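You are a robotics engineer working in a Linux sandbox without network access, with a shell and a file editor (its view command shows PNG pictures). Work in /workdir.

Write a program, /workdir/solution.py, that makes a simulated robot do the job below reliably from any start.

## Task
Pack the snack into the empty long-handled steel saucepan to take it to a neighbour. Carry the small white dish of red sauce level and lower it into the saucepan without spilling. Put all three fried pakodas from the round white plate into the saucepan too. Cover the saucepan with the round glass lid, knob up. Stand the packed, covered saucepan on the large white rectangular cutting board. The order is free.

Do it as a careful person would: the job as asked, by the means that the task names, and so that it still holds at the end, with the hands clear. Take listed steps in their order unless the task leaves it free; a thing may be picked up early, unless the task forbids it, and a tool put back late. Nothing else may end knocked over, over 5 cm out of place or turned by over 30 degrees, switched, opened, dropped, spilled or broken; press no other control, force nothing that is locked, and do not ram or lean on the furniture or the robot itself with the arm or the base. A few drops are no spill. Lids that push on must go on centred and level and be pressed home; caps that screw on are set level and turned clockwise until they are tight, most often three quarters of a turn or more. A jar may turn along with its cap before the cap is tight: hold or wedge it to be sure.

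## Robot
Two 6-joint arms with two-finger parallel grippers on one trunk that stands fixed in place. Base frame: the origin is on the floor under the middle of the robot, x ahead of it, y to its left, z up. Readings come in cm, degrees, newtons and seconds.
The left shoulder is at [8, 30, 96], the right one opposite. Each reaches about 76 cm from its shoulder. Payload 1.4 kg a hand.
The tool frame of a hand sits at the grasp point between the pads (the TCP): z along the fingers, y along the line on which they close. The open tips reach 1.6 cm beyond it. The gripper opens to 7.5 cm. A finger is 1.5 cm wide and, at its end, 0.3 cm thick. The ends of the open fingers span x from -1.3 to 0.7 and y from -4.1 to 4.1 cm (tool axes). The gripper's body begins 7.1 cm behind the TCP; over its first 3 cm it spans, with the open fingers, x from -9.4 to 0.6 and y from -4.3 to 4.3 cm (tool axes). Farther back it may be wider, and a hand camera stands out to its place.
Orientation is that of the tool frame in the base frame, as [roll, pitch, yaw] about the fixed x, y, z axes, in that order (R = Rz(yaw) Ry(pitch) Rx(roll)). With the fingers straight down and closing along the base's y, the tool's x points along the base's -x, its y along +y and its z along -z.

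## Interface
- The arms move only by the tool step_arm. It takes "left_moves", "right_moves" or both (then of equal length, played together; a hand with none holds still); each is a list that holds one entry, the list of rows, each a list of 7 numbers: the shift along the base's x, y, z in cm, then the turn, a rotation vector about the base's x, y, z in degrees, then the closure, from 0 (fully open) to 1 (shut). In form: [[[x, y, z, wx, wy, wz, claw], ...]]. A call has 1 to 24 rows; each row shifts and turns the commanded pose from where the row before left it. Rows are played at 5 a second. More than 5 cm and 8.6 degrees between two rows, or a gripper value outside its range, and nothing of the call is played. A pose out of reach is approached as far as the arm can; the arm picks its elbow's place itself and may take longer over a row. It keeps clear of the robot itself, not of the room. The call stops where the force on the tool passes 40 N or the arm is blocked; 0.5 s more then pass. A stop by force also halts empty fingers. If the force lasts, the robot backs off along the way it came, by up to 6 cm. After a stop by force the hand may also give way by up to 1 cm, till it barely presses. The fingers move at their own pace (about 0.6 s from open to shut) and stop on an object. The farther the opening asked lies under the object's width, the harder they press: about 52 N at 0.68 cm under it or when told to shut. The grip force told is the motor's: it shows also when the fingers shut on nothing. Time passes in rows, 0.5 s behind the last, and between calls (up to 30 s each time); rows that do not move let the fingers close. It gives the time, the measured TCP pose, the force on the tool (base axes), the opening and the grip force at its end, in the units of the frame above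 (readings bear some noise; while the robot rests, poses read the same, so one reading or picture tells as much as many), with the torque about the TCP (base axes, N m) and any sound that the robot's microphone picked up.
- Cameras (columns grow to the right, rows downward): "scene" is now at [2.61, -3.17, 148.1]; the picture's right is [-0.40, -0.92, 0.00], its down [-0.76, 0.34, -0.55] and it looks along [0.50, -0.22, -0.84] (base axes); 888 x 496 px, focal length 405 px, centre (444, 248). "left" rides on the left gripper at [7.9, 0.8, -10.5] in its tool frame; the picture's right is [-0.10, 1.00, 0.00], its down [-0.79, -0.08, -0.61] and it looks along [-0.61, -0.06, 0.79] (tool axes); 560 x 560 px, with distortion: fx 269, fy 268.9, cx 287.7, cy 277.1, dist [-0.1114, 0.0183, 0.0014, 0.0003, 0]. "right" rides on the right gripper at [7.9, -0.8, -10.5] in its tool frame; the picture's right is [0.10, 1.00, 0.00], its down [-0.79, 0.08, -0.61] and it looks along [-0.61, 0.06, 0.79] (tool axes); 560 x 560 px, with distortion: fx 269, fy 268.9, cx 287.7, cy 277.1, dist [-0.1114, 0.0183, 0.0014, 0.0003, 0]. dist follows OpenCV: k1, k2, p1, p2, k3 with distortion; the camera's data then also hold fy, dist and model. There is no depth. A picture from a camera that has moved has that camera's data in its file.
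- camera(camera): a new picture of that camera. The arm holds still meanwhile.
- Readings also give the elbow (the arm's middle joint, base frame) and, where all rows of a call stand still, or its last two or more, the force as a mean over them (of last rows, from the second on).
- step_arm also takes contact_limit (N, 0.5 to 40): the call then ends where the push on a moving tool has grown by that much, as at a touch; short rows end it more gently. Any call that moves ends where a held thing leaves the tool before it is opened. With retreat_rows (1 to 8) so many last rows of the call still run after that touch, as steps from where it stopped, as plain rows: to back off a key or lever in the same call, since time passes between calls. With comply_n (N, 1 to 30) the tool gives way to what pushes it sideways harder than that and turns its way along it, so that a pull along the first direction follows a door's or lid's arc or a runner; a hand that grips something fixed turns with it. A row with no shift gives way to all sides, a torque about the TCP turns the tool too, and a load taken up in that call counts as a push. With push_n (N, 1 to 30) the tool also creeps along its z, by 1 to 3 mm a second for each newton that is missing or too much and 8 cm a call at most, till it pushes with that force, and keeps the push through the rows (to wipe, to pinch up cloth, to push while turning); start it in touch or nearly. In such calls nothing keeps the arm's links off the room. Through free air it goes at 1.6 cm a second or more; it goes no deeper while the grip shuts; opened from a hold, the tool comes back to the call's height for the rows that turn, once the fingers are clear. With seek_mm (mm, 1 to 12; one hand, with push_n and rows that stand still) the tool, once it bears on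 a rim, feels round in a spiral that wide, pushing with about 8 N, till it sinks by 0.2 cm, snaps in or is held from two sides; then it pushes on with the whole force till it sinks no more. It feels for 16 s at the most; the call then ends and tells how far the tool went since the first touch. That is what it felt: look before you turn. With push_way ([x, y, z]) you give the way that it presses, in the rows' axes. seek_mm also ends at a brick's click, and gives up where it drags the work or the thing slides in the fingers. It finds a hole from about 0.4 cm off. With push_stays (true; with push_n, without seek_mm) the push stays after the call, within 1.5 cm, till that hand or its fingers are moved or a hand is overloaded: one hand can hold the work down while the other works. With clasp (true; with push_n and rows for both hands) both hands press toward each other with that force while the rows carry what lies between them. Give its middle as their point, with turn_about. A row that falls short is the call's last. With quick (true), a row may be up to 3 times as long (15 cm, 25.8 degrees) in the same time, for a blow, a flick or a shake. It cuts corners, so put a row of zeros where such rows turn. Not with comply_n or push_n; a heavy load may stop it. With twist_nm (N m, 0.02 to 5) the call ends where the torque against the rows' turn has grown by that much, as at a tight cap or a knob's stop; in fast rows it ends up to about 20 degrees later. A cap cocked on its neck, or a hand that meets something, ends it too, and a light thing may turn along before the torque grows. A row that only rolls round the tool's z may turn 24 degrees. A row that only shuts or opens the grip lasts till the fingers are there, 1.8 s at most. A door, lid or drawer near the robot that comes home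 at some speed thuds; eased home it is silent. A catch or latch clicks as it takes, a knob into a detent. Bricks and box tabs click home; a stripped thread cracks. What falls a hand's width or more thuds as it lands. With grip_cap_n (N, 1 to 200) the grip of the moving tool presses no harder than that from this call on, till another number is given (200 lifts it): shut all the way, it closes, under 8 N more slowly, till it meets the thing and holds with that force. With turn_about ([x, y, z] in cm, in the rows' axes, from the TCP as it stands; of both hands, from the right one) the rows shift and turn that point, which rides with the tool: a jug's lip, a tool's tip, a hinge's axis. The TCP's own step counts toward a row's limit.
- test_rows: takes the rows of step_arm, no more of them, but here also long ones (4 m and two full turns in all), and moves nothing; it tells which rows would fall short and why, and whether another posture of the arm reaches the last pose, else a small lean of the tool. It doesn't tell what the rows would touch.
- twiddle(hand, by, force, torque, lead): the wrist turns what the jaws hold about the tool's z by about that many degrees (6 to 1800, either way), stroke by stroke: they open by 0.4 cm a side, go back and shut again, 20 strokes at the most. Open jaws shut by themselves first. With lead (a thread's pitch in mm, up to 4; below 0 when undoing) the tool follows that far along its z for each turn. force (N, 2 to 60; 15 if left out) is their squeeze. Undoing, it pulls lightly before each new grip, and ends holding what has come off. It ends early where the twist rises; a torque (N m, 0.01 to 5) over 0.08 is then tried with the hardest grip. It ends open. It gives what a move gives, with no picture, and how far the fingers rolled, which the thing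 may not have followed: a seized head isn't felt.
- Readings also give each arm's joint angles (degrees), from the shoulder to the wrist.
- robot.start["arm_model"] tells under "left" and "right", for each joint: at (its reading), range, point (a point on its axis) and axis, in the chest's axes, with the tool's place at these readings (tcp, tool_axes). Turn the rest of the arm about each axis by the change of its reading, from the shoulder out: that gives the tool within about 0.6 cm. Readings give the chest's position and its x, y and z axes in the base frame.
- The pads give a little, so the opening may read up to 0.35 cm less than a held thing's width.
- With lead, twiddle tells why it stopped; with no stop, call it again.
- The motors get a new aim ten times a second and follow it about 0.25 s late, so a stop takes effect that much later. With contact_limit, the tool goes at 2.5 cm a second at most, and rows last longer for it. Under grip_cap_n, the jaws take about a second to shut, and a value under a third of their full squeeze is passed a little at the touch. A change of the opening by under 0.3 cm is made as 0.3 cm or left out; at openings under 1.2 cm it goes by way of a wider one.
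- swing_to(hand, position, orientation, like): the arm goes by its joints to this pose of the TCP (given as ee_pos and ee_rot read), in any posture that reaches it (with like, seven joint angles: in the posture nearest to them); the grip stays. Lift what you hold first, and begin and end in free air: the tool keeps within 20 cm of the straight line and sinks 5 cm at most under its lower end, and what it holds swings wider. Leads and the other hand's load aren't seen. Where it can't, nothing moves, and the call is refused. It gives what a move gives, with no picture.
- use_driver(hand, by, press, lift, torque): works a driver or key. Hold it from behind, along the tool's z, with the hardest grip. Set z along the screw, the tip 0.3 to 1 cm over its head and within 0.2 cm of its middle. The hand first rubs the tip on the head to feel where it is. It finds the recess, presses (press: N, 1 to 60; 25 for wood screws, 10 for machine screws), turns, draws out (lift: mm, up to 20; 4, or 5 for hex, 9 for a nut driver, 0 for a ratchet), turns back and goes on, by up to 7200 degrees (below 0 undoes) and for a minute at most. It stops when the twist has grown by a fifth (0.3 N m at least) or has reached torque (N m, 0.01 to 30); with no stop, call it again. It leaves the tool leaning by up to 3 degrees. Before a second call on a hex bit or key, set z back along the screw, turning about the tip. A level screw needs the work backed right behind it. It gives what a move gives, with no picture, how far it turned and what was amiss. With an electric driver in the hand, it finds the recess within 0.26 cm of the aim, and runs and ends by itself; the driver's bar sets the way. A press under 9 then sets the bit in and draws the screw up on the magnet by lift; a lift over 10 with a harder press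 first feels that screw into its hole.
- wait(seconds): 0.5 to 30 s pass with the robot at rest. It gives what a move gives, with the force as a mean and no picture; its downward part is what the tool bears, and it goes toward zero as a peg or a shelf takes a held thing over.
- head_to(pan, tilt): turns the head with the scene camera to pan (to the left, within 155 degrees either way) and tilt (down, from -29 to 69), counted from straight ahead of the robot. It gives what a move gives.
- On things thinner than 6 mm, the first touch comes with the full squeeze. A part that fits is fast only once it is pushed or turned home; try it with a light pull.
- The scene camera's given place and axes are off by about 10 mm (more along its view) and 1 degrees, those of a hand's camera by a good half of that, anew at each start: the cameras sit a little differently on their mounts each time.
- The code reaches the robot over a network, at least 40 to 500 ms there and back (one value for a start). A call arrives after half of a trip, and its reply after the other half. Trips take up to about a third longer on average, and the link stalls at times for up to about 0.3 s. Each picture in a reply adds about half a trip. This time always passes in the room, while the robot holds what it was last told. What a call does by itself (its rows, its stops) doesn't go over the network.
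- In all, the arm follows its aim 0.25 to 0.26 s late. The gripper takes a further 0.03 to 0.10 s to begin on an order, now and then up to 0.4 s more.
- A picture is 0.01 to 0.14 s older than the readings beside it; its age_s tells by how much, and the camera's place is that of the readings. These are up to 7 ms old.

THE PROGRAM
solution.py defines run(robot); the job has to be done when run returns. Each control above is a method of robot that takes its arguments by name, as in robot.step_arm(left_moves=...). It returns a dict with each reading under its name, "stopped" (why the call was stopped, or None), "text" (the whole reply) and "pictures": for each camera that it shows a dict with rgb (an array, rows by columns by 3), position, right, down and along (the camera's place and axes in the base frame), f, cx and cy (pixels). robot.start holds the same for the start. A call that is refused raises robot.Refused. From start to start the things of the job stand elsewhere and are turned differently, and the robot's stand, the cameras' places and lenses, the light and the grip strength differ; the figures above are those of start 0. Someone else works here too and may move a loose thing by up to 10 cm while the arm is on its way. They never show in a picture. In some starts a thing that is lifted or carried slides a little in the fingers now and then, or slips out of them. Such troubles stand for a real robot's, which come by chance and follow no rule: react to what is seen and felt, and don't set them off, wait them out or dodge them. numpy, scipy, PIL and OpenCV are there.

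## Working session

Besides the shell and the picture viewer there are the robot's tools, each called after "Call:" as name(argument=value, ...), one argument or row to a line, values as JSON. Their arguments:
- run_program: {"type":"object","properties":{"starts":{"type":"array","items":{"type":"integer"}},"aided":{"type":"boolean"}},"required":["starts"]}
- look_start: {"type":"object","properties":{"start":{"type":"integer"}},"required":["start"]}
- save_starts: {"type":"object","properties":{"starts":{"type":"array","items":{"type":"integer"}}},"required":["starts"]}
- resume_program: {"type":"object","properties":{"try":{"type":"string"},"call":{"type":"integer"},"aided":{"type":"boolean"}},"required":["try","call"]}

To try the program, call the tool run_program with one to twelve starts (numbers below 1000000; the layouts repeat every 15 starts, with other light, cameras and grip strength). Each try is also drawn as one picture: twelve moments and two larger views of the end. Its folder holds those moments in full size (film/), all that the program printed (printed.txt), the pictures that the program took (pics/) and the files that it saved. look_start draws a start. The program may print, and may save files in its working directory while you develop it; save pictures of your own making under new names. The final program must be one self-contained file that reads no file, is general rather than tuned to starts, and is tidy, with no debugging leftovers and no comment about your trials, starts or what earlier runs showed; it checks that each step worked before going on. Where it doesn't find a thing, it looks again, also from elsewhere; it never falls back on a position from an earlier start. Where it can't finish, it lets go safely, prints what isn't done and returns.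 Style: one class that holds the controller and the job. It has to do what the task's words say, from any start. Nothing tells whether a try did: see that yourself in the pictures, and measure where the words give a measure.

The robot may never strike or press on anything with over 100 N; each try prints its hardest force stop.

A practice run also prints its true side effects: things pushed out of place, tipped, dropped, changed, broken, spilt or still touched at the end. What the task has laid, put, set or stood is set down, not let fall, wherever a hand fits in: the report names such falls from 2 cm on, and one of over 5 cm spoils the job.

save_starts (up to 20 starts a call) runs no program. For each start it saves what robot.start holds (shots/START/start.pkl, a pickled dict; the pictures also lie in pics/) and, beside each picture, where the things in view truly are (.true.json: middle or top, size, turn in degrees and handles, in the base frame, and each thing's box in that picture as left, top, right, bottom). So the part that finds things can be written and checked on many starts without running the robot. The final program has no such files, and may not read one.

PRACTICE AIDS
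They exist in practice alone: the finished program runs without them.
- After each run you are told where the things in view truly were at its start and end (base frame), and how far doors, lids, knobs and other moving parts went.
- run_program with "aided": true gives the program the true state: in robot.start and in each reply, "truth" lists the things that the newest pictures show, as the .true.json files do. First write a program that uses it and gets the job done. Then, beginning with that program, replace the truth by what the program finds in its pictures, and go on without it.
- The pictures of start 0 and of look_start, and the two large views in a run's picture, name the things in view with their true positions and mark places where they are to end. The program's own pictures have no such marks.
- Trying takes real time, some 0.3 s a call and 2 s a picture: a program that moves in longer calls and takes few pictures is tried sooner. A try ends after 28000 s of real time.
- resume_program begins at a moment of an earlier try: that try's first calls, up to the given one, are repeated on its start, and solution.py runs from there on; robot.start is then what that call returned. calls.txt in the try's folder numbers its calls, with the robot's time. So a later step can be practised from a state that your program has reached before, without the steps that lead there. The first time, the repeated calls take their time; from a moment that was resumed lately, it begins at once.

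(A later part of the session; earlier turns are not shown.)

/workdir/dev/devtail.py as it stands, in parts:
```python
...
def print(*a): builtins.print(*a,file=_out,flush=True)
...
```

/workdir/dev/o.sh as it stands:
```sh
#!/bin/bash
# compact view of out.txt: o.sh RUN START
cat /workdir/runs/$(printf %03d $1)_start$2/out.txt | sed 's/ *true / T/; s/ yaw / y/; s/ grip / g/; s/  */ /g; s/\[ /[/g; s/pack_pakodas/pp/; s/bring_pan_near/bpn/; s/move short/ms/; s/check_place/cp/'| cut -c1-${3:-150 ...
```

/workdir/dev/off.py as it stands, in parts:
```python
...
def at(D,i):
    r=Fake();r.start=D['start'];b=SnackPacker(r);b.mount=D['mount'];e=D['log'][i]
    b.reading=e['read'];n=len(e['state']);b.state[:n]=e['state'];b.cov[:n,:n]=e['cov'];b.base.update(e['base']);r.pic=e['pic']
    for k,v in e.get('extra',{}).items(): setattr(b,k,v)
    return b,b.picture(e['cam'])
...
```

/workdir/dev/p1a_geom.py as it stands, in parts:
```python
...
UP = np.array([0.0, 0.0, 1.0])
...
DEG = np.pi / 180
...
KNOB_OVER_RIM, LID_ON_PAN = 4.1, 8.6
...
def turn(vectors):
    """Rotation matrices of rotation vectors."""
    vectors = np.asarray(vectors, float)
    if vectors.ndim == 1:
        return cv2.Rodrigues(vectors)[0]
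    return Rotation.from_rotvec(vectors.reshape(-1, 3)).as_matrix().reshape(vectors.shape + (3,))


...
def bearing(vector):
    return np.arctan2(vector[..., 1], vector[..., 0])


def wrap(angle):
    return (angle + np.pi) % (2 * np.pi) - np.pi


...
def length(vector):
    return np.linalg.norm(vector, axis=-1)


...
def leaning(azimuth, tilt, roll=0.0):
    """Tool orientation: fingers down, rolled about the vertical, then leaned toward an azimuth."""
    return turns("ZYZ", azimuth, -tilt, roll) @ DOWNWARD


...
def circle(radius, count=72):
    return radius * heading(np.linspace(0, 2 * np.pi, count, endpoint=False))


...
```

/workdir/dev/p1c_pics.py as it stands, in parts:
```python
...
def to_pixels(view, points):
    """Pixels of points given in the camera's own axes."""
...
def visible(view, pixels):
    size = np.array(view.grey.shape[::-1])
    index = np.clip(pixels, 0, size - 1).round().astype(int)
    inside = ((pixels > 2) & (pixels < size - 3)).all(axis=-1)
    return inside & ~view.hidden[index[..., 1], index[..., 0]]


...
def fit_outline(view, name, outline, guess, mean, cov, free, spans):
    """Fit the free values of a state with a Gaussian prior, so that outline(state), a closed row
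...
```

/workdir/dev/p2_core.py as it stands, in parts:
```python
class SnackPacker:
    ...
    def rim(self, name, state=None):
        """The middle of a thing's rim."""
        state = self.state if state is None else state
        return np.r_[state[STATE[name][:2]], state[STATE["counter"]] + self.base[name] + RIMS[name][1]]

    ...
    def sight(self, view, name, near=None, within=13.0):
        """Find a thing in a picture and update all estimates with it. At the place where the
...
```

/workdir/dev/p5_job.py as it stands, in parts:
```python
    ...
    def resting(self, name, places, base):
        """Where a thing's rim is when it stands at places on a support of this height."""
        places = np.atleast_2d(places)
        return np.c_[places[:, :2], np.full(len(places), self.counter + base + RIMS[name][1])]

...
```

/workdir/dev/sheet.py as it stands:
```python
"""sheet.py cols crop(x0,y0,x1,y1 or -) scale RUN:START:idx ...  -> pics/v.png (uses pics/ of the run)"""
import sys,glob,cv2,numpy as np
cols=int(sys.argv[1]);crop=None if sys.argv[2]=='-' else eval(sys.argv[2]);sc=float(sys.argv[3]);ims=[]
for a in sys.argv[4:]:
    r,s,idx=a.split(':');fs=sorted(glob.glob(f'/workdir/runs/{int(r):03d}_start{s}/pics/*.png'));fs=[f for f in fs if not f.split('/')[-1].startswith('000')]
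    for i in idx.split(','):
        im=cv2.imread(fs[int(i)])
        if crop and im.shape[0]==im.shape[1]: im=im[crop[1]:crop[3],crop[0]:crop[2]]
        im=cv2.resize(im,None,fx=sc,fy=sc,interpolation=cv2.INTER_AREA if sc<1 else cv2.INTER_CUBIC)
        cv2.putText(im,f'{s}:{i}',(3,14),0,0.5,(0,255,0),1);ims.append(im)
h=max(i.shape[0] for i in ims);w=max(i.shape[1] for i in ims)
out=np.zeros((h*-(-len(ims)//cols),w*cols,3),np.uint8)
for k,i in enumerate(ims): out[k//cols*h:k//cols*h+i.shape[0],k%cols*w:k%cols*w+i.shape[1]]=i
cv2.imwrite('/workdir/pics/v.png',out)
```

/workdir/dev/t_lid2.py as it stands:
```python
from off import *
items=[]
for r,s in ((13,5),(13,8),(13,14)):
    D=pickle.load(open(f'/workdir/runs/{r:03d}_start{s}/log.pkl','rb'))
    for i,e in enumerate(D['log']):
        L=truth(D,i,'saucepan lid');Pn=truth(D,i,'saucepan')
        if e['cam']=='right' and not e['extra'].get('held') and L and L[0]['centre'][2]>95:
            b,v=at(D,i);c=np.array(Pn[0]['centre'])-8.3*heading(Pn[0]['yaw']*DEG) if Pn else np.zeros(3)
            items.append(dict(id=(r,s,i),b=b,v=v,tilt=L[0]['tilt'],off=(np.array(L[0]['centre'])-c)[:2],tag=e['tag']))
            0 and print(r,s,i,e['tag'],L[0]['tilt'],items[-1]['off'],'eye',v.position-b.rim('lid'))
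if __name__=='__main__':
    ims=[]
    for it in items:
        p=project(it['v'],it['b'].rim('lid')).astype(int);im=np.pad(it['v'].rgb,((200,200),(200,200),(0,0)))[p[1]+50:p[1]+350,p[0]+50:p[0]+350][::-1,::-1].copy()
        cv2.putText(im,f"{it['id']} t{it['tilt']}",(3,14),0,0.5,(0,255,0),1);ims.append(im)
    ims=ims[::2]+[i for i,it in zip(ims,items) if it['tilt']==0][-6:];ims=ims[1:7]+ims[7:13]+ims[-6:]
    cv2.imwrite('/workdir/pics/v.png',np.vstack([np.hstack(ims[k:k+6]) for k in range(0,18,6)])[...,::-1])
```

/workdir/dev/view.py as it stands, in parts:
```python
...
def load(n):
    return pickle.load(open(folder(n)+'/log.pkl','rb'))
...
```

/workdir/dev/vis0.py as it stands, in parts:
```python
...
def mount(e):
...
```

View /workdir/pics/v.png

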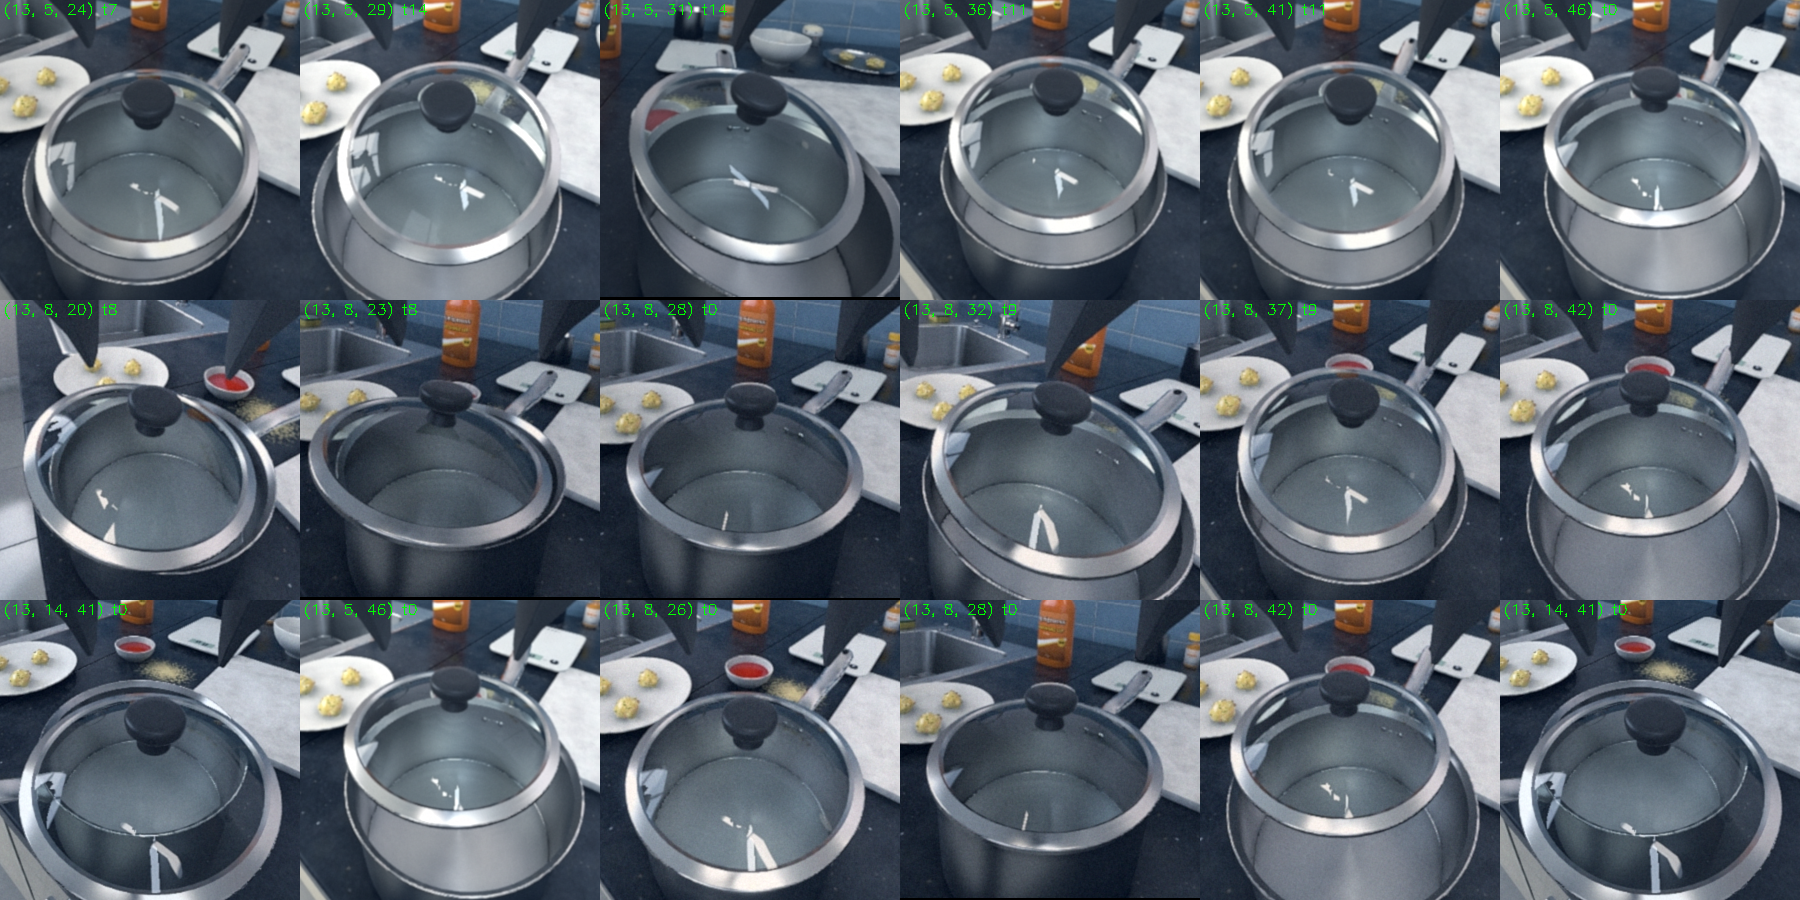

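```bash
cd /workdir/dev; cat > t_lid3.py <<'E'
from t_lid2 import *
import time
def band(ri,hi,ro=9.0,ho=0.0,n=60):
    return np.vstack([circle(ro,n)+ho*UP,circle(ri,n)[::-1]+hi*UP])
# calibrate inner edge on level lids
res=[]
for s in (1,2,3,4,5,7,8,9,12,13,14):
    D=pickle.load(open(f'/workdir/runs/013_start{s}/log.pkl','rb'))
    for i,e in enumerate(D['log'][:17]):
        if e['cam']=='right' and 'look_at' in e['tag']:
            b,v=at(D,i)
            if length(v.position-b.rim('lid'))>30: continue
            if b.sight(v,'lid') is None: continue
            c=b.rim('lid')
            f=fit_outline(v,'dummy',lambda x:(circle(7.6+x[0],72)[::-1]+(0.4+x[1])*UP+c-v.position)@v.axes.T,np.zeros(2),np.zeros(2),np.eye(2),range(2),(6,4,3))
            g=fit_outline(v,'lid',lambda x:(band(7.6+f.state[0],0.4+f.state[1])@turn(np.r_[x[3:],0]).T+x[:3]+c-v.position)@v.axes.T,np.zeros(5),np.zeros(5),np.eye(5),range(5),(6,4,3))
            print(s,i,v.position-c,f.state+[7.6,0.4],'%.2f'%f.support,'| free',g.state[:3],g.state[3:]/DEG,'%.2f'%g.support)
E
python3 t_lid3.py
```

```text
1 12 [-15.04  -3.66  22.46] [7.86 0.04] 0.81 | free [ 0. -0. -0.] [ 0.07 -0.16] 0.86
2 12 [-16.16  -1.58  21.87] [7.91 0.32] 0.62 | free [ 0.02 -0.01 -0.06] [-0.76 -0.28] 0.77
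3 12 [-16.4    0.82  22.2 ] [7.9  0.35] 0.79 | free [ 0.03 -0.02 -0.08] [-0.11 -0.53] 0.77
4 13 [-16.44   0.49  22.96] [ 8.   -0.11] 0.82 | free [ 0.01  0.01 -0.03] [-0.35 -0.43] 0.84
5 12 [-15.16  -7.83  22.92] [7.88 0.03] 0.74 | free [ 0.    0.01 -0.03] [-0.   -0.32] 0.79
5 16 [-13.36  12.91  13.15] [7.87 0.09] 0.51 | free [ 0.01  0.   -0.01] [-0.27 -0.06] 0.66
7 12 [-17.68  -2.67  22.59] [7.89 0.25] 0.83 | free [ 0.03 -0.   -0.04] [ 0.21 -0.47] 0.86
8 12 [-17.13  -3.88  22.71] [7.88 0.17] 0.74 | free [ 0.01 -0.   -0.02] [-0.05 -0.44] 0.80
8 16 [-17.53   6.21  13.55] [7.88 0.14] 0.56 | free [ 0.01 -0.   -0.01] [-0.13 -0.08] 0.65
9 12 [-13.14  -8.95  22.67] [7.89 0.05] 0.74 | free [ 0.01  0.   -0.02] [ 0.09 -0.28] 0.85
9 13 [-11.57   5.94  19.2 ] [7.9  0.02] 0.83 | free [ 0.    0.   -0.03] [-0.07 -0.3 ] 0.86
12 12 [-15.53  -6.11  22.24] [7.88 0.04] 0.68 | free [ 0.01 -0.   -0.02] [ 0.09 -0.18] 0.78
12 13 [-9.96  8.37 19.29] [ 7.9 -0. ] 0.76 | free [ 0.   -0.   -0.01] [-0.06 -0.19] 0.80
13 12 [-15.71  -7.52  23.07] [ 8.02 -0.12] 0.85 | free [ 0.02  0.01 -0.03] [ 0.16 -0.24] 0.85
13 13 [-10.79   7.33  18.91] [7.9  0.02] 0.85 | free [ 0.01  0.   -0.01] [-0.02 -0.02] 0.84
14 12 [-14.85  -9.04  22.8 ] [7.9  0.04] 0.68 | free [ 0.   -0.   -0.01] [ 0.16 -0.07] 0.80
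14 16 [-14.91  12.9   19.66] [7.87 0.19] 0.68 | free [-0.01  0.01  0.02] [ 0.31 -0.21] 0.82
```

```bash
cd /workdir/dev; cat > t_lid4.py <<'E'
from t_lid2 import *
import time
BAND=np.vstack([circle(9.0,60),circle(7.9,60)[::-1]+0.1*UP])
def lid_pose(v,c):
    def outline(x): return (BAND@turn(np.r_[x[3:],0]).T+x[:3]+c-v.position)@v.axes.T
    cov=np.diag(np.array([2,2,.6,10*DEG,10*DEG])**2)
    starts=[np.zeros(5)]+[np.r_[o*u[:2],h,-t*DEG*np.cross(UP,u)[:2]] for o,h,t in ((1.1,.4,6),(1.9,.5,11),(3.5,.7,0)) for u in circle(1,8)]
    fits=[fit_outline(v,'lid',outline,x,np.zeros(5),cov,range(5),(10,6,4,3)) for x in starts]
    f=max(fits,key=lambda f:f.support);return f,to_pixels(v,outline(f.state)),fits[0]
ims=[]
for it in items:
    b,v=it['b'],it['v'];t0=time.time()
    c=b.resting('lid',b.rim('pan'),LID_ON_PAN)[0]
    f,p,f0=lid_pose(v,c)
    u=np.cross(UP,np.r_[f.state[3:],0])
    print(it['id'][1:],'true',it['tilt'],it['off'],'| off',f.state[:3],'tilt %.1f'%(length(f.state[3:])/DEG),'dir err %4.0f'%(wrap(bearing(u)-bearing(it['off']))/DEG),'sup %.2f %.2f  first %.2f'%(f.support,f.match,f0.support),'%.2fs'%(time.time()-t0))
E
python3 t_lid4.py
```

```text
(5, 19) true 6 [0.9 0.6] | off [1.13 0.4  0.31] tilt 7.5 dir err   -5 sup 0.72 0.72  first 0.40 0.60s
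(5, 21) true 6 [0.9 0.6] | off [1.22 0.72 0.52] tilt 6.2 dir err    0 sup 0.63 0.63  first 0.53 0.60s
(5, 24) true 7 [1.2 0.4] | off [1.45 0.39 0.56] tilt 7.0 dir err    5 sup 0.78 0.78  first 0.48 0.47s
(5, 26) true 7 [1.2 0.4] | off [1.36 0.46 0.56] tilt 8.1 dir err    7 sup 0.61 0.61  first 0.47 0.44s
(5, 29) true 14 [2.27 0.82] | off [2.26 0.34 0.24] tilt 8.8 dir err  -10 sup 0.38 0.38  first 0.31 0.41s
(5, 30) true 14 [2.27 0.82] | off [2.53 0.48 0.56] tilt 14.4 dir err  -11 sup 0.42 0.42  first 0.21 0.42s
(5, 31) true 14 [2.27 0.82] | off [-1.03 -0.36  0.05] tilt 0.5 dir err   15 sup 0.37 0.44  first 0.33 0.40s
(5, 33) true 14 [2.27 0.82] | off [2.28 0.33 0.69] tilt 11.0 dir err  -16 sup 0.42 0.42  first 0.28 0.43s
(5, 36) true 11 [1.57 1.12] | off [1.98 1.09 0.15] tilt 15.7 dir err   -3 sup 0.57 0.57  first 0.27 0.43s
(5, 38) true 11 [1.57 1.12] | off [1.68 0.77 0.8 ] tilt 12.9 dir err    1 sup 0.62 0.62  first 0.35 0.38s
(5, 41) true 11 [1.65 1.18] | off [ 1.62 -0.13  0.77] tilt 11.3 dir err    1 sup 0.86 0.86  first 0.18 0.38s
(5, 43) true 11 [1.65 1.18] | off [ 1.76 -0.12  0.85] tilt 11.6 dir err    0 sup 0.68 0.68  first 0.32 0.45s
(5, 46) true 0 [2.15 2.68] | off [1.24 0.32 1.06] tilt 4.2 dir err    3 sup 0.47 0.47  first 0.17 0.56s
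(8, 19) true 8 [-1.2  0.6] | off [-1.23  0.42  0.4 ] tilt 7.8 dir err  -11 sup 0.67 0.67  first 0.35 0.59s
(8, 20) true 8 [-1.2  0.6] | off [-1.3   0.51  0.43] tilt 8.4 dir err   -1 sup 0.72 0.72  first 0.46 0.57s
(8, 21) true 8 [-1.2  0.6] | off [-1.19  0.62  0.5 ] tilt 8.1 dir err   -6 sup 0.67 0.67  first 0.42 0.52s
(8, 23) true 8 [-1.2  0.6] | off [-1.13  0.76  0.49] tilt 7.9 dir err   -3 sup 0.65 0.65  first 0.46 0.53s
(8, 26) true 0 [-0.1 -0.1] | off [ 0.13 -0.37 -0.02] tilt 1.6 dir err -167 sup 0.67 0.67  first 0.67 0.40s
(8, 28) true 0 [-0.1 -0.1] | off [0.23 0.13 0.07] tilt 0.7 dir err -118 sup 0.66 0.66  first 0.66 0.46s
(8, 31) true 9 [0.97 1.32] | off [1.49 0.73 0.36] tilt 10.7 dir err   -7 sup 0.72 0.72  first 0.24 0.40s
(8, 32) true 9 [0.97 1.32] | off [1.66 0.99 0.44] tilt 9.3 dir err    0 sup 0.71 0.71  first 0.34 0.39s
(8, 34) true 9 [0.97 1.32] | off [1.66 0.91 0.53] tilt 9.2 dir err   -1 sup 0.68 0.68  first 0.40 0.58s
(8, 37) true 9 [1.07 1.32] | off [1.55 0.63 0.45] tilt 10.6 dir err   -7 sup 0.73 0.73  first 0.32 0.49s
(8, 39) true 9 [1.07 1.32] | off [1.65 0.98 0.6 ] tilt 9.4 dir err    0 sup 0.68 0.68  first 0.37 0.34s
(8, 42) true 0 [2.7 3.3] | off [2.96 2.2  0.84] tilt 0.3 dir err   67 sup 0.66 0.66  first 0.23 0.36s
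(14, 19) true 7 [-0.99 -0.55] | off [-0.98 -0.75  0.44] tilt 6.2 dir err    5 sup 0.66 0.66  first 0.45 0.41s
(14, 21) true 7 [-0.99 -0.55] | off [-1.01 -0.61  0.41] tilt 7.1 dir err    0 sup 0.65 0.65  first 0.52 0.36s
(14, 24) true 8 [-1.39 -0.55] | off [-1.38 -0.85  0.57] tilt 8.6 dir err    0 sup 0.62 0.62  first 0.40 0.35s
(14, 26) true 8 [-1.39 -0.55] | off [-1.52 -0.72  0.4 ] tilt 8.8 dir err    1 sup 0.64 0.64  first 0.58 0.37s
(14, 29) true 5 [-0.92 -0.59] | off [ 0.18 -0.17  0.42] tilt 4.5 dir err   -8 sup 0.57 0.57  first 0.57 0.37s
(14, 31) true 5 [-0.92 -0.59] | off [ 0.08 -0.06  0.41] tilt 4.7 dir err   -6 sup 0.62 0.62  first 0.62 0.34s
(14, 34) true 10 [-1.32 -1.29] | off [-0.4  -1.14  0.59] tilt 9.4 dir err    1 sup 0.60 0.60  first 0.43 0.44s
(14, 36) true 10 [-1.32 -1.29] | off [-0.56 -1.    0.56] tilt 9.2 dir err   -2 sup 0.62 0.62  first 0.50 0.41s
(14, 38) true 10 [-1.32 -1.29] | off [-1.03 -0.86  0.45] tilt 8.7 dir err    8 sup 0.42 0.42  first 0.32 0.57s
(14, 41) true 0 [-3.02 -3.09] | off [-1.99 -2.59  0.82] tilt 1.2 dir err  148 sup 0.67 0.72  first 0.42 0.58s
```

```bash
cd /workdir/dev; cat t_tr.py | head -40; cat > t_tr3.py <<'E'
import pickle,numpy as np,re
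np.set_printoptions(precision=2,suppress=True,linewidth=200)
from types import SimpleNamespace
for s in (0,1,2,3,4,7,9,12,13):
    D=pickle.load(open(f'/workdir/runs/013_start{s}/log.pkl','rb'));T=D['end']['trials']
    for t in T:
        if t['res'] in('carry','lift') or (t['res']=='ok' and abs(t['gap']-t['gap2'])>0.12):
            c=D['log'][t['p0']+2]['call'];M=[m for m in D['moves'] if c<m['call']<=c+3]
            print(s,t['res'],t['force'],t['inh'],'gap',t['gap'],[(m['read']['left_finger_gap'],round(m['read']['time_s']-D['log'][t['p0']+2]['read']['time_s'],1),round(m['read']['left_ee_pos'][2]-D['log'][t['p0']+2]['read']['left_ee_pos'][2],1),(m['read']['stopped'] or '')[:12]) for m in M[:1+(t['res']!='lift')]])
E
python3 t_tr3.py
```

```text
import pickle,numpy as np,sys
from types import SimpleNamespace
np.set_printoptions(precision=2,suppress=True,linewidth=200)
R=[]
for s in (1,2,3,4,7,9,12,13):
    D=pickle.load(open(f'/workdir/runs/013_start{s}/log.pkl','rb'))
    for t in D['end']['trials']:
        t['s']=s;R.append(t)
pickle.dump(R,open('/workdir/dev/trials.pkl','wb'))
from collections import Counter
print(len(R),Counter(t['res'] for t in R))
for name,f in (('force',lambda t:t['force']),('z',lambda t:t['inh'][2]),('x',lambda t:np.floor(t['inh'][0]/0.35+0.58)*0.35),('s',lambda t:t['s'])):
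    for v in sorted(set(map(f,R))): print(name,round(v,2),dict(Counter(t['res'] for t in R if f(t)==v)))Traceback (most recent call last):
  File "/workdir/dev/t_tr3.py", line 5, in <module>
    D=pickle.load(open(f'/workdir/runs/013_start{s}/log.pkl','rb'));T=D['end']['trials']
                                                                      ~~~~~~~~^^^^^^^^^^
KeyError: 'trials'
```

```bash
cd /workdir/dev; sed -i 's/for s in (0,1,2/for s in (1,2/' t_tr3.py; python3 t_tr3.py; ./o.sh 13 0 130 | awk '/== take pan/{f=1} f' | grep -vE "pic |seen" | head -60
```

```text
1 lift 2.5 [0.02 0.   0.7 ] gap 3.28 [(1.91, 2.6, 1.8, 'stopped in r')]
1 carry 2.5 [-0.81  0.    0.25] gap 3.33 [(3.33, 1.8, 0.0, ''), (1.48, 4.0, 2.2, 'stopped in r')]
1 lift 2.5 [-0.75  0.    0.7 ] gap 2.74 [(0.23, 2.2, 1.6, 'stopped in r')]
2 carry 2.5 [-0.38  0.    0.25] gap 3.1 [(3.13, 2.5, 0.0, ''), (1.51, 4.9, 3.4, 'stopped in r')]
2 carry 2.5 [-0.76  0.    0.25] gap 2.57 [(2.57, 2.5, 0.1, ''), (1.16, 4.5, 2.4, 'stopped in r')]
2 lift 5.0 [-0.51  0.    0.7 ] gap 3.13 [(2.57, 2.4, 1.1, 'stopped in r')]
3 ok 2.5 [-0.06  0.    0.25] gap 4.88 [(3.37, 2.1, 0.5, ''), (3.33, 5.7, 2.7, '')]
3 lift 2.5 [-0.6  0.   0.7] gap 2.99 [(0.0, 2.8, 2.1, 'stopped in r')]
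3 lift 5.0 [0.23 0.   0.25] gap 3.38 [(1.56, 2.1, 0.8, 'stopped in r')]
3 ok 2.5 [-0.68  0.    0.25] gap 3.67 [(3.3, 1.8, 1.0, ''), (3.3, 7.0, 2.7, '')]
3 ok 5.0 [-0.27  0.    0.25] gap 2.82 [(2.82, 1.8, 0.1, ''), (2.57, 7.2, 1.2, '')]
4 carry 2.5 [-0.61  0.    0.7 ] gap 3.57 [(3.57, 2.2, 1.8, ''), (1.1, 6.4, 5.0, 'stopped in r')]
4 ok 2.5 [0.36 0.   0.25] gap 3.13 [(2.64, 2.5, 0.2, ''), (2.64, 6.0, 2.8, '')]
4 ok 2.5 [0.01 0.   0.25] gap 3.92 [(2.99, 1.9, 0.1, ''), (2.99, 6.6, 2.5, '')]
4 ok 2.5 [-0.78  0.    0.25] gap 3.45 [(3.1, 1.9, 0.1, ''), (3.1, 5.6, 1.8, '')]
7 ok 2.5 [-0.81  0.    0.25] gap 3.28 [(2.92, 2.5, 0.6, ''), (2.92, 5.7, 2.2, '')]
7 lift 2.5 [-0.25  0.    0.25] gap 3.16 [(1.25, 2.8, 1.8, 'stopped in r')]
9 lift 5.0 [-0.36  0.    0.7 ] gap 3.36 [(2.04, 2.9, 2.1, 'stopped in r')]
9 lift 5.0 [-0.66  0.    0.7 ] gap 2.68 [(0.0, 3.6, 1.3, 'stopped in r')]
12 lift 2.5 [0.24 0.   0.7 ] gap 3.52 [(1.39, 2.6, 2.2, 'stopped in r')]
12 lift 5.0 [-0.83  0.    0.25] gap 3.28 [(2.5, 2.8, 0.2, 'stopped in r')]
12 ok 2.5 [-0.61  0.    0.25] gap 4.48 [(2.86, 2.2, 0.1, ''), (2.58, 5.7, 2.1, '')]
12 lift 2.5 [-0.33  0.    0.25] gap 3.62 [(2.02, 2.2, 1.8, 'stopped in r')]
13 carry 5.0 [-0.88  0.    0.25] gap 2.71 [(2.73, 2.4, 0.1, ''), (0.0, 5.2, 1.1, 'stopped in r')]
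13 lift 5.0 [-0.67  0.    0.7 ] gap 2.5 [(0.0, 3.2, 1.3, 'stopped in r')]
13 lift 5.0 [-0.26  0.    0.7 ] gap 2.6 [(0.38, 2.6, 1.8, 'stopped in r')]
== take pan right
[35 64.7s] ms 0.23 rot 0.6 right [49.45 -13.86 99.6 ] gap 3.96 g0.1 F [2.1, 0.7, 2.3]
[38 68.7s] ms 0.20 rot 0.3 right [49.39 -14.03 93.96] gap 3.96 g0.1 F [0.1, 0.5, 1.2]
[39 70.2s] gap (0, 60) right [49.48 -14.12 94.03] gap 0.79 g52.1 F [-0.87, 0.6, 1.85]
[43 76.7s] ms 0.16 rot 0.6 right [49.56 -13.97 96.19] gap 0.79 g51.9 F [5.0, 1.3, -6.4]
 pan T[45.7 -7.4 94.5] y171.0 tilt 3 [88.7, 100.3] 
tilt 50.30726861758637
[44 79.5s] carry right [55.79 -21.6 101.34] gap 0.79 g52.1 F [-5.9, 1.2, -7.9]
 in hand [2.27 7.25 1.88] tilt 4 z 99.5 [93.8, 105.1]
[45 82.4s] carry right [49.35 -14.16 96.75] gap 0.79 g51.7 F [6.7, 0.9, -4.9]
 in hand [1.98 7.14 1.65] tilt 3 z 95.2 [89.3, 101.2]
[46 85.3s] carry right [55.65 -21.77 100.5 ] gap 0.77 g52.1 F [-4.7, 1.5, -7.1]
 in hand [2.24 7.31 2.14] tilt 4 z 98.5 [93.0, 104.0]
[47 88.2s] carry right [49.49 -14.18 96.56] gap 0.77 g52.0 F [5.4, 0.1, -4.4]
 in hand [2.02 7.19 2.05] tilt 3 z 94.8 [89.0, 100.7]
[48 91.0s] carry right [55.57 -21.75 100.69] gap 0.77 g52.1 F [-5.2, 1.7, -6.8]
 in hand [2.29 7.41 2.25] tilt 4 z 98.6 [93.1, 104.2]
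[49 93.9s] carry right [49.53 -14.2 96.55] gap 0.77 g51.9 F [2.6, -0.2, -5.7]
 in hand [2. 7.11 2.07] tilt 3 z 94.7 [89.0, 100.4]
[50 96.8s] carry right [55.63 -21.73 100.91] gap 0.77 g51.9 F [-3.5, 1.0, -5.9]
 in hand [2.2 7.29 2.22] tilt 4 z 98.9 [93.3, 104.5]
[51 99.7s] carry right [49.51 -14.21 96.71] gap 0.77 g51.9 F [6.0, 0.6, -5.6]
 in hand [1.99 7.16 1.98] tilt 3 z 95.0 [89.1, 100.8]
== set_down pan ()
[53 102.1s] ms 0.11 rot 0.4 right [49.53 -13.91 96.29] gap 0.77 g51.8 F [4.1, 0.5, -4.9]
 pan T[45.87 -7.24 94.2 ] y170.0 tilt 3 [88.8, 99.7] 
[56 107.5s] landed 0.16 [-0.26 -0.28 0.16] right [49.22 -14.11 94.09] gap 0.77 g51.7 F [-2.0, 0.0, 4.8]
 pan T[45.5 -7.3 92.2] y171.0 tilt 2 [86.9, 97.6] 
[57 109.0s] gap (3.37,) right [49.45 -13.98 94.27] gap 3.36 g0.0 F [-0.83, -0.21, 3.12]
 let go pan T[45.47 -7.14 91.9 ] y170.0 tilt 0 [87.0, 96.7] err [-1.22 -0.2 ]
== take pan right
[62 117.1s] ms 0.13 rot 0.5 right [49.37 -13.87 99.75] gap 3.96 g0.1 F [3.0, 1.2, 2.0]
[65 121.0s] ms 0.16 rot 0.3 right [49.54 -13.95 94.02] gap 3.96 g0.1 F [0.3, 0.7, 2.0]
[66 122.7s] gap (0, 60) right [49.61 -14.04 94.03] gap 0.79 g52.1 F [-1.38, -0.31, 1.79]
[70 129.2s] ms 0.41 rot 1.0 right [49.26 -13.98 95.96] gap 0.72 g52.0 F [-0.4, -0.4, -4.5]
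 pan T[46.04 -7.13 91.9 ] y163.0 tilt 2 [86.4, 97.3] 
tilt 49.519459349523
[71 132.1s] carry right [56. -22.13 99.94] gap 0.72 g52.0 F [-5.6, 0.6, -7.4]
 in hand [3.6 6.99 4.29] tilt 4 z 95.2 [89.2, 101.3]
[72 135.0s] carry right [49.12 -14.36 96.41] gap 0.72 g51.8 F [6.4, 0.7, -4.1]
 in hand [3.17 6.79 3.96] tilt 2 z 92.4 [87.0, 97.7]
[73 137.8s] carry right [55.43 -21.67 100.56] gap 0.72 g51.9 F [-5.9, 0.2, -7.4]
 in hand [3.56 6.86 4.03] tilt 3 z 96.2 [90.4, 101.9]
[74 140.7s] carry right [49.12 -14.35 96.29] gap 0.72 g51.9 F [6.1, 0.3, -4.1]
 in hand [3.23 6.73 3.89] tilt 1 z 92.3 [87.0, 97.6]
[75 143.6s] carry right [55.44 -21.78 100.63] gap 0.72 g52.1 F [-5.9, 0.2, -8.4]
 in hand [3.55 6.86 4.03] tilt 3 z 96.3 [90.6, 102.0]
[76 146.5s] carry right [49.2 -14.21 96.46] gap 0.72 g52.1 F [4.5, 0.2, -6.0]
 in hand [3.29 6.74 3.88] tilt 2 z 92.4 [87.0, 97.8]
[77 149.3s] carry right [55.31 -21.76 100.51] gap 0.72 g52.1 F [-7.3, -0.1, -7.8]
 in hand [3.5 6.91 4.08] tilt 3 z 96.2 [90.5, 101.9]
[78 152.2s] carry right [49.13 -14.21 96.31] gap 0.72 g51.8 F [5.6, 0.2, -4.1]
 in hand [3.24 6.8 3.9 ] tilt 2 z 92.3 [86.9, 97.6]
== set_down pan ()
[80 154.6s] ms 0.14 rot 0.2 right [49.12 -14.08 96.19] gap 0.72 g52.0 F [6.2, 1.2, -5.7]
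 pan T[46.04 -7.23 91.9 ] y163.0 tilt 2 [86.3, 97.5] 
[82 158.6s] landed 1.60 [0.23 -0.07 1.6 ] right [49.43 -14.15 95.61] gap 0.7 g52.0 F [-2.4, 0.1, -0.7]
 pan T[46.49 -6.96 91.9 ] y162.0 tilt 2 [86.5, 97.3] 
Setback the pan met something on its way down
== set_down pan ()
```

```bash
cd /workdir; for s in 5 14; do dev/o.sh 12 $s 100 | grep -E "pic .*(set_down|take/cp)" | tr '\n' ';'; echo; done
```

```text
 pic 17 [36 72.0s] right pp/bpn/take/cp; pic 20 [60 124.3s] left pp/take/cp; pic 22 [71 146.2s] left pp/set_down/cp; pic 25 [87 175.9s] left pp/take/cp; pic 27 [98 196.6s] left pp/set_down/cp; pic 30 [113 224.1s] left pp/take/cp; pic 32 [122 242.0s] left pp/set_down/cp; pic 35 [136 268.7s] left pack_dish/take/cp; pic 37 [144 284.1s] left pack_dish/set_down/cp; pic 39 [154 300.7s] left pack_dish/take/cp; pic 41 [165 322.2s] left pack_dish/set_down/cp; pic 44 [182 361.7s] right stand_on_board/take/cp; pic 45 [196 389.9s] right stand_on_board/set_down/cp; pic 46 [197 389.9s] scene stand_on_board/set_down/cp; pic 49 [208 414.4s] right cover/take/cp; pic 50 [219 435.6s] right cover/set_down/cp; pic 51 [220 435.6s] scene cover/set_down/cp; pic 52 [222 442.9s] scene cover/set_down; pic 53 [225 450.9s] right cover/set_down/cp; pic 54 [226 450.9s] scene cover/set_down/cp;
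 pic 17 [36 71.7s] right pp/bpn/take/cp; pic 20 [59 122.7s] left pp/take/cp; pic 22 [67 140.8s] left pp/set_down/cp; pic 25 [80 165.3s] left pp/take/cp; pic 32 [96 194.2s] left pp/take/cp; pic 34 [106 213.3s] left pp/set_down/cp; pic 37 [120 240.1s] left pp/take/cp; pic 39 [127 254.3s] left pp/set_down/cp; pic 42 [142 280.3s] left pack_dish/take/cp; pic 44 [151 296.9s] left pack_dish/set_down/cp; pic 46 [160 312.2s] left pack_dish/take/cp; pic 48 [170 331.3s] left pack_dish/set_down/cp; pic 51 [184 364.7s] right stand_on_board/take/cp; pic 52 [197 390.4s] right stand_on_board/set_down/cp; pic 53 [198 390.4s] scene stand_on_board/set_down/cp; pic 56 [209 412.2s] right cover/take/cp; pic 57 [219 432.4s] right cover/set_down/cp; pic 58 [220 432.4s] scene cover/set_down/cp; pic 59 [222 439.2s] scene cover/set_down; pic 60 [227 449.8s] right cover/set_down/cp; pic 61 [228 449.8s] scene cover/set_down/cp;
```

```bash
cd /workdir; python3 dev/sheet.py 4 - 0.75 12:5:37,41,45,50 12:14:44,48,52,57 ; python3 -c "
import cv2;i=cv2.imread('/workdir/pics/v.png');cv2.imwrite('/workdir/pics/v.png',i[::-1,::-1])"
```

```text
(no output)
```

View /workdir/pics/v.png

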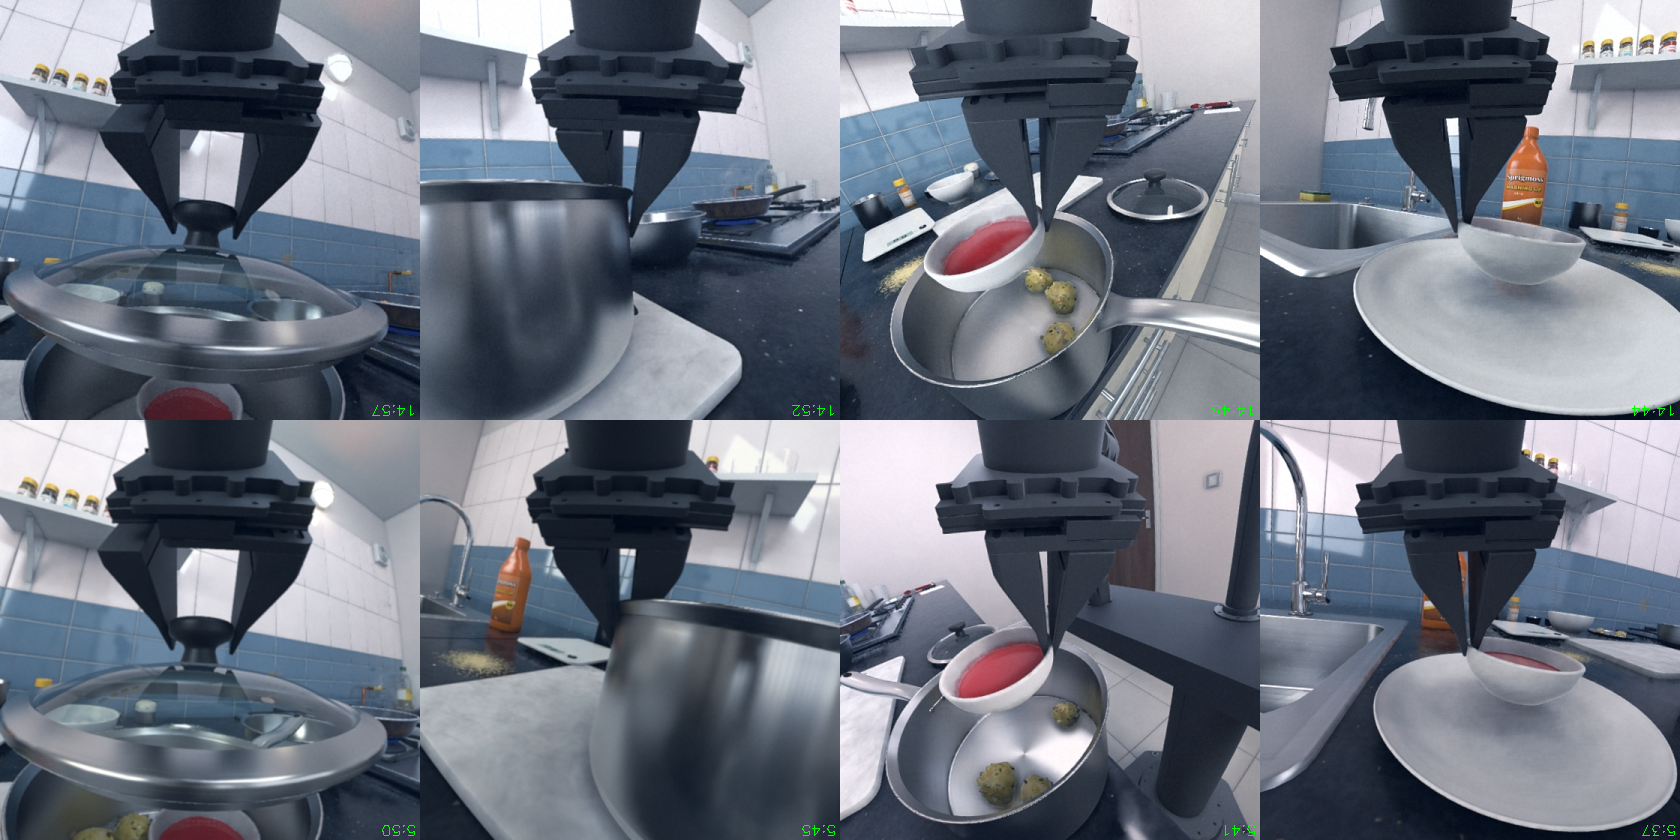

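```bash
cd /workdir/dev; cat > t_lid5.py <<'E'
from off import *
D=pickle.load(open('/workdir/runs/013_start5/log.pkl','rb'));b,v=at(D,18);m=b.mount['right']
for tilt in (48,54,60):
  print('tilt',tilt)
  for side in (0,4,8):
   for up in (3,5,7,10):
    row=[]
    for back in (0,2,4,6,8,10):
        rot=leaning(0,tilt*DEG);tcp=np.array([-back,side,up+4.1]);eye=tcp+rot@m.position;axes=m.axes@rot.T
        lid=np.vstack([circle(9.0,24),circle(8.2,24)-UP])+tcp-4.1*UP
        hid=np.zeros((560,560),np.uint8);cv2.fillConvexPoly(hid,cv2.convexHull(to_pixels(v,(lid-eye)@axes.T).astype(np.int32)),1);hid[:8]=1;hid[:,:8]=1;hid[:,-8:]=1
        v.hidden=cv2.dilate(hid,np.ones((19,19)))>0
        row.append(visible(v,to_pixels(v,(circle(8.92,144)-eye)@axes.T)).mean())
    print(' side',side,'up',up,np.array(row))
E
python3 t_lid5.py
```

```text
tilt 48
 side 0 up 3 [0.12 0.08 0.   0.   0.   0.  ]
 side 0 up 5 [0.1  0.09 0.   0.   0.   0.  ]
 side 0 up 7 [0.09 0.08 0.08 0.   0.   0.  ]
 side 0 up 10 [0.08 0.08 0.08 0.08 0.   0.  ]
 side 4 up 3 [0.1  0.21 0.08 0.   0.   0.  ]
 side 4 up 5 [0.12 0.14 0.19 0.   0.   0.  ]
 side 4 up 7 [0.11 0.1  0.12 0.1  0.   0.  ]
 side 4 up 10 [0.08 0.1  0.09 0.09 0.15 0.  ]
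 side 8 up 3 [0.1  0.15 0.24 0.29 0.26 0.21]
 side 8 up 5 [0.08 0.1  0.28 0.26 0.15 0.  ]
 side 8 up 7 [0.08 0.1  0.19 0.29 0.17 0.  ]
 side 8 up 10 [0.1  0.11 0.13 0.15 0.26 0.12]
tilt 54
 side 0 up 3 [0.16 0.17 0.   0.   0.   0.  ]
 side 0 up 5 [0.13 0.13 0.17 0.   0.   0.  ]
 side 0 up 7 [0.13 0.12 0.12 0.18 0.   0.  ]
 side 0 up 10 [0.11 0.11 0.12 0.12 0.13 0.05]
 side 4 up 3 [0.09 0.21 0.14 0.   0.   0.  ]
 side 4 up 5 [0.11 0.15 0.18 0.07 0.   0.  ]
 side 4 up 7 [0.12 0.13 0.14 0.17 0.01 0.  ]
 side 4 up 10 [0.11 0.11 0.12 0.12 0.13 0.17]
 side 8 up 3 [0.08 0.12 0.18 0.26 0.17 0.  ]
 side 8 up 5 [0.08 0.08 0.12 0.28 0.17 0.  ]
 side 8 up 7 [0.08 0.09 0.11 0.24 0.24 0.08]
 side 8 up 10 [0.12 0.13 0.15 0.15 0.19 0.26]
tilt 60
 side 0 up 3 [0.2  0.24 0.   0.   0.   0.  ]
 side 0 up 5 [0.16 0.17 0.19 0.09 0.   0.  ]
 side 0 up 7 [0.16 0.17 0.17 0.19 0.21 0.  ]
 side 0 up 10 [0.17 0.17 0.17 0.18 0.19 0.24]
 side 4 up 3 [0.09 0.15 0.19 0.   0.   0.  ]
 side 4 up 5 [0.12 0.16 0.22 0.24 0.   0.  ]
 side 4 up 7 [0.17 0.17 0.18 0.21 0.26 0.06]
 side 4 up 10 [0.17 0.17 0.17 0.18 0.19 0.22]
 side 8 up 3 [0.08 0.1  0.13 0.17 0.15 0.  ]
 side 8 up 5 [0.1  0.1  0.12 0.26 0.22 0.09]
 side 8 up 7 [0.12 0.13 0.15 0.19 0.35 0.25]
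 side 8 up 10 [0.19 0.18 0.19 0.21 0.22 0.26]
```

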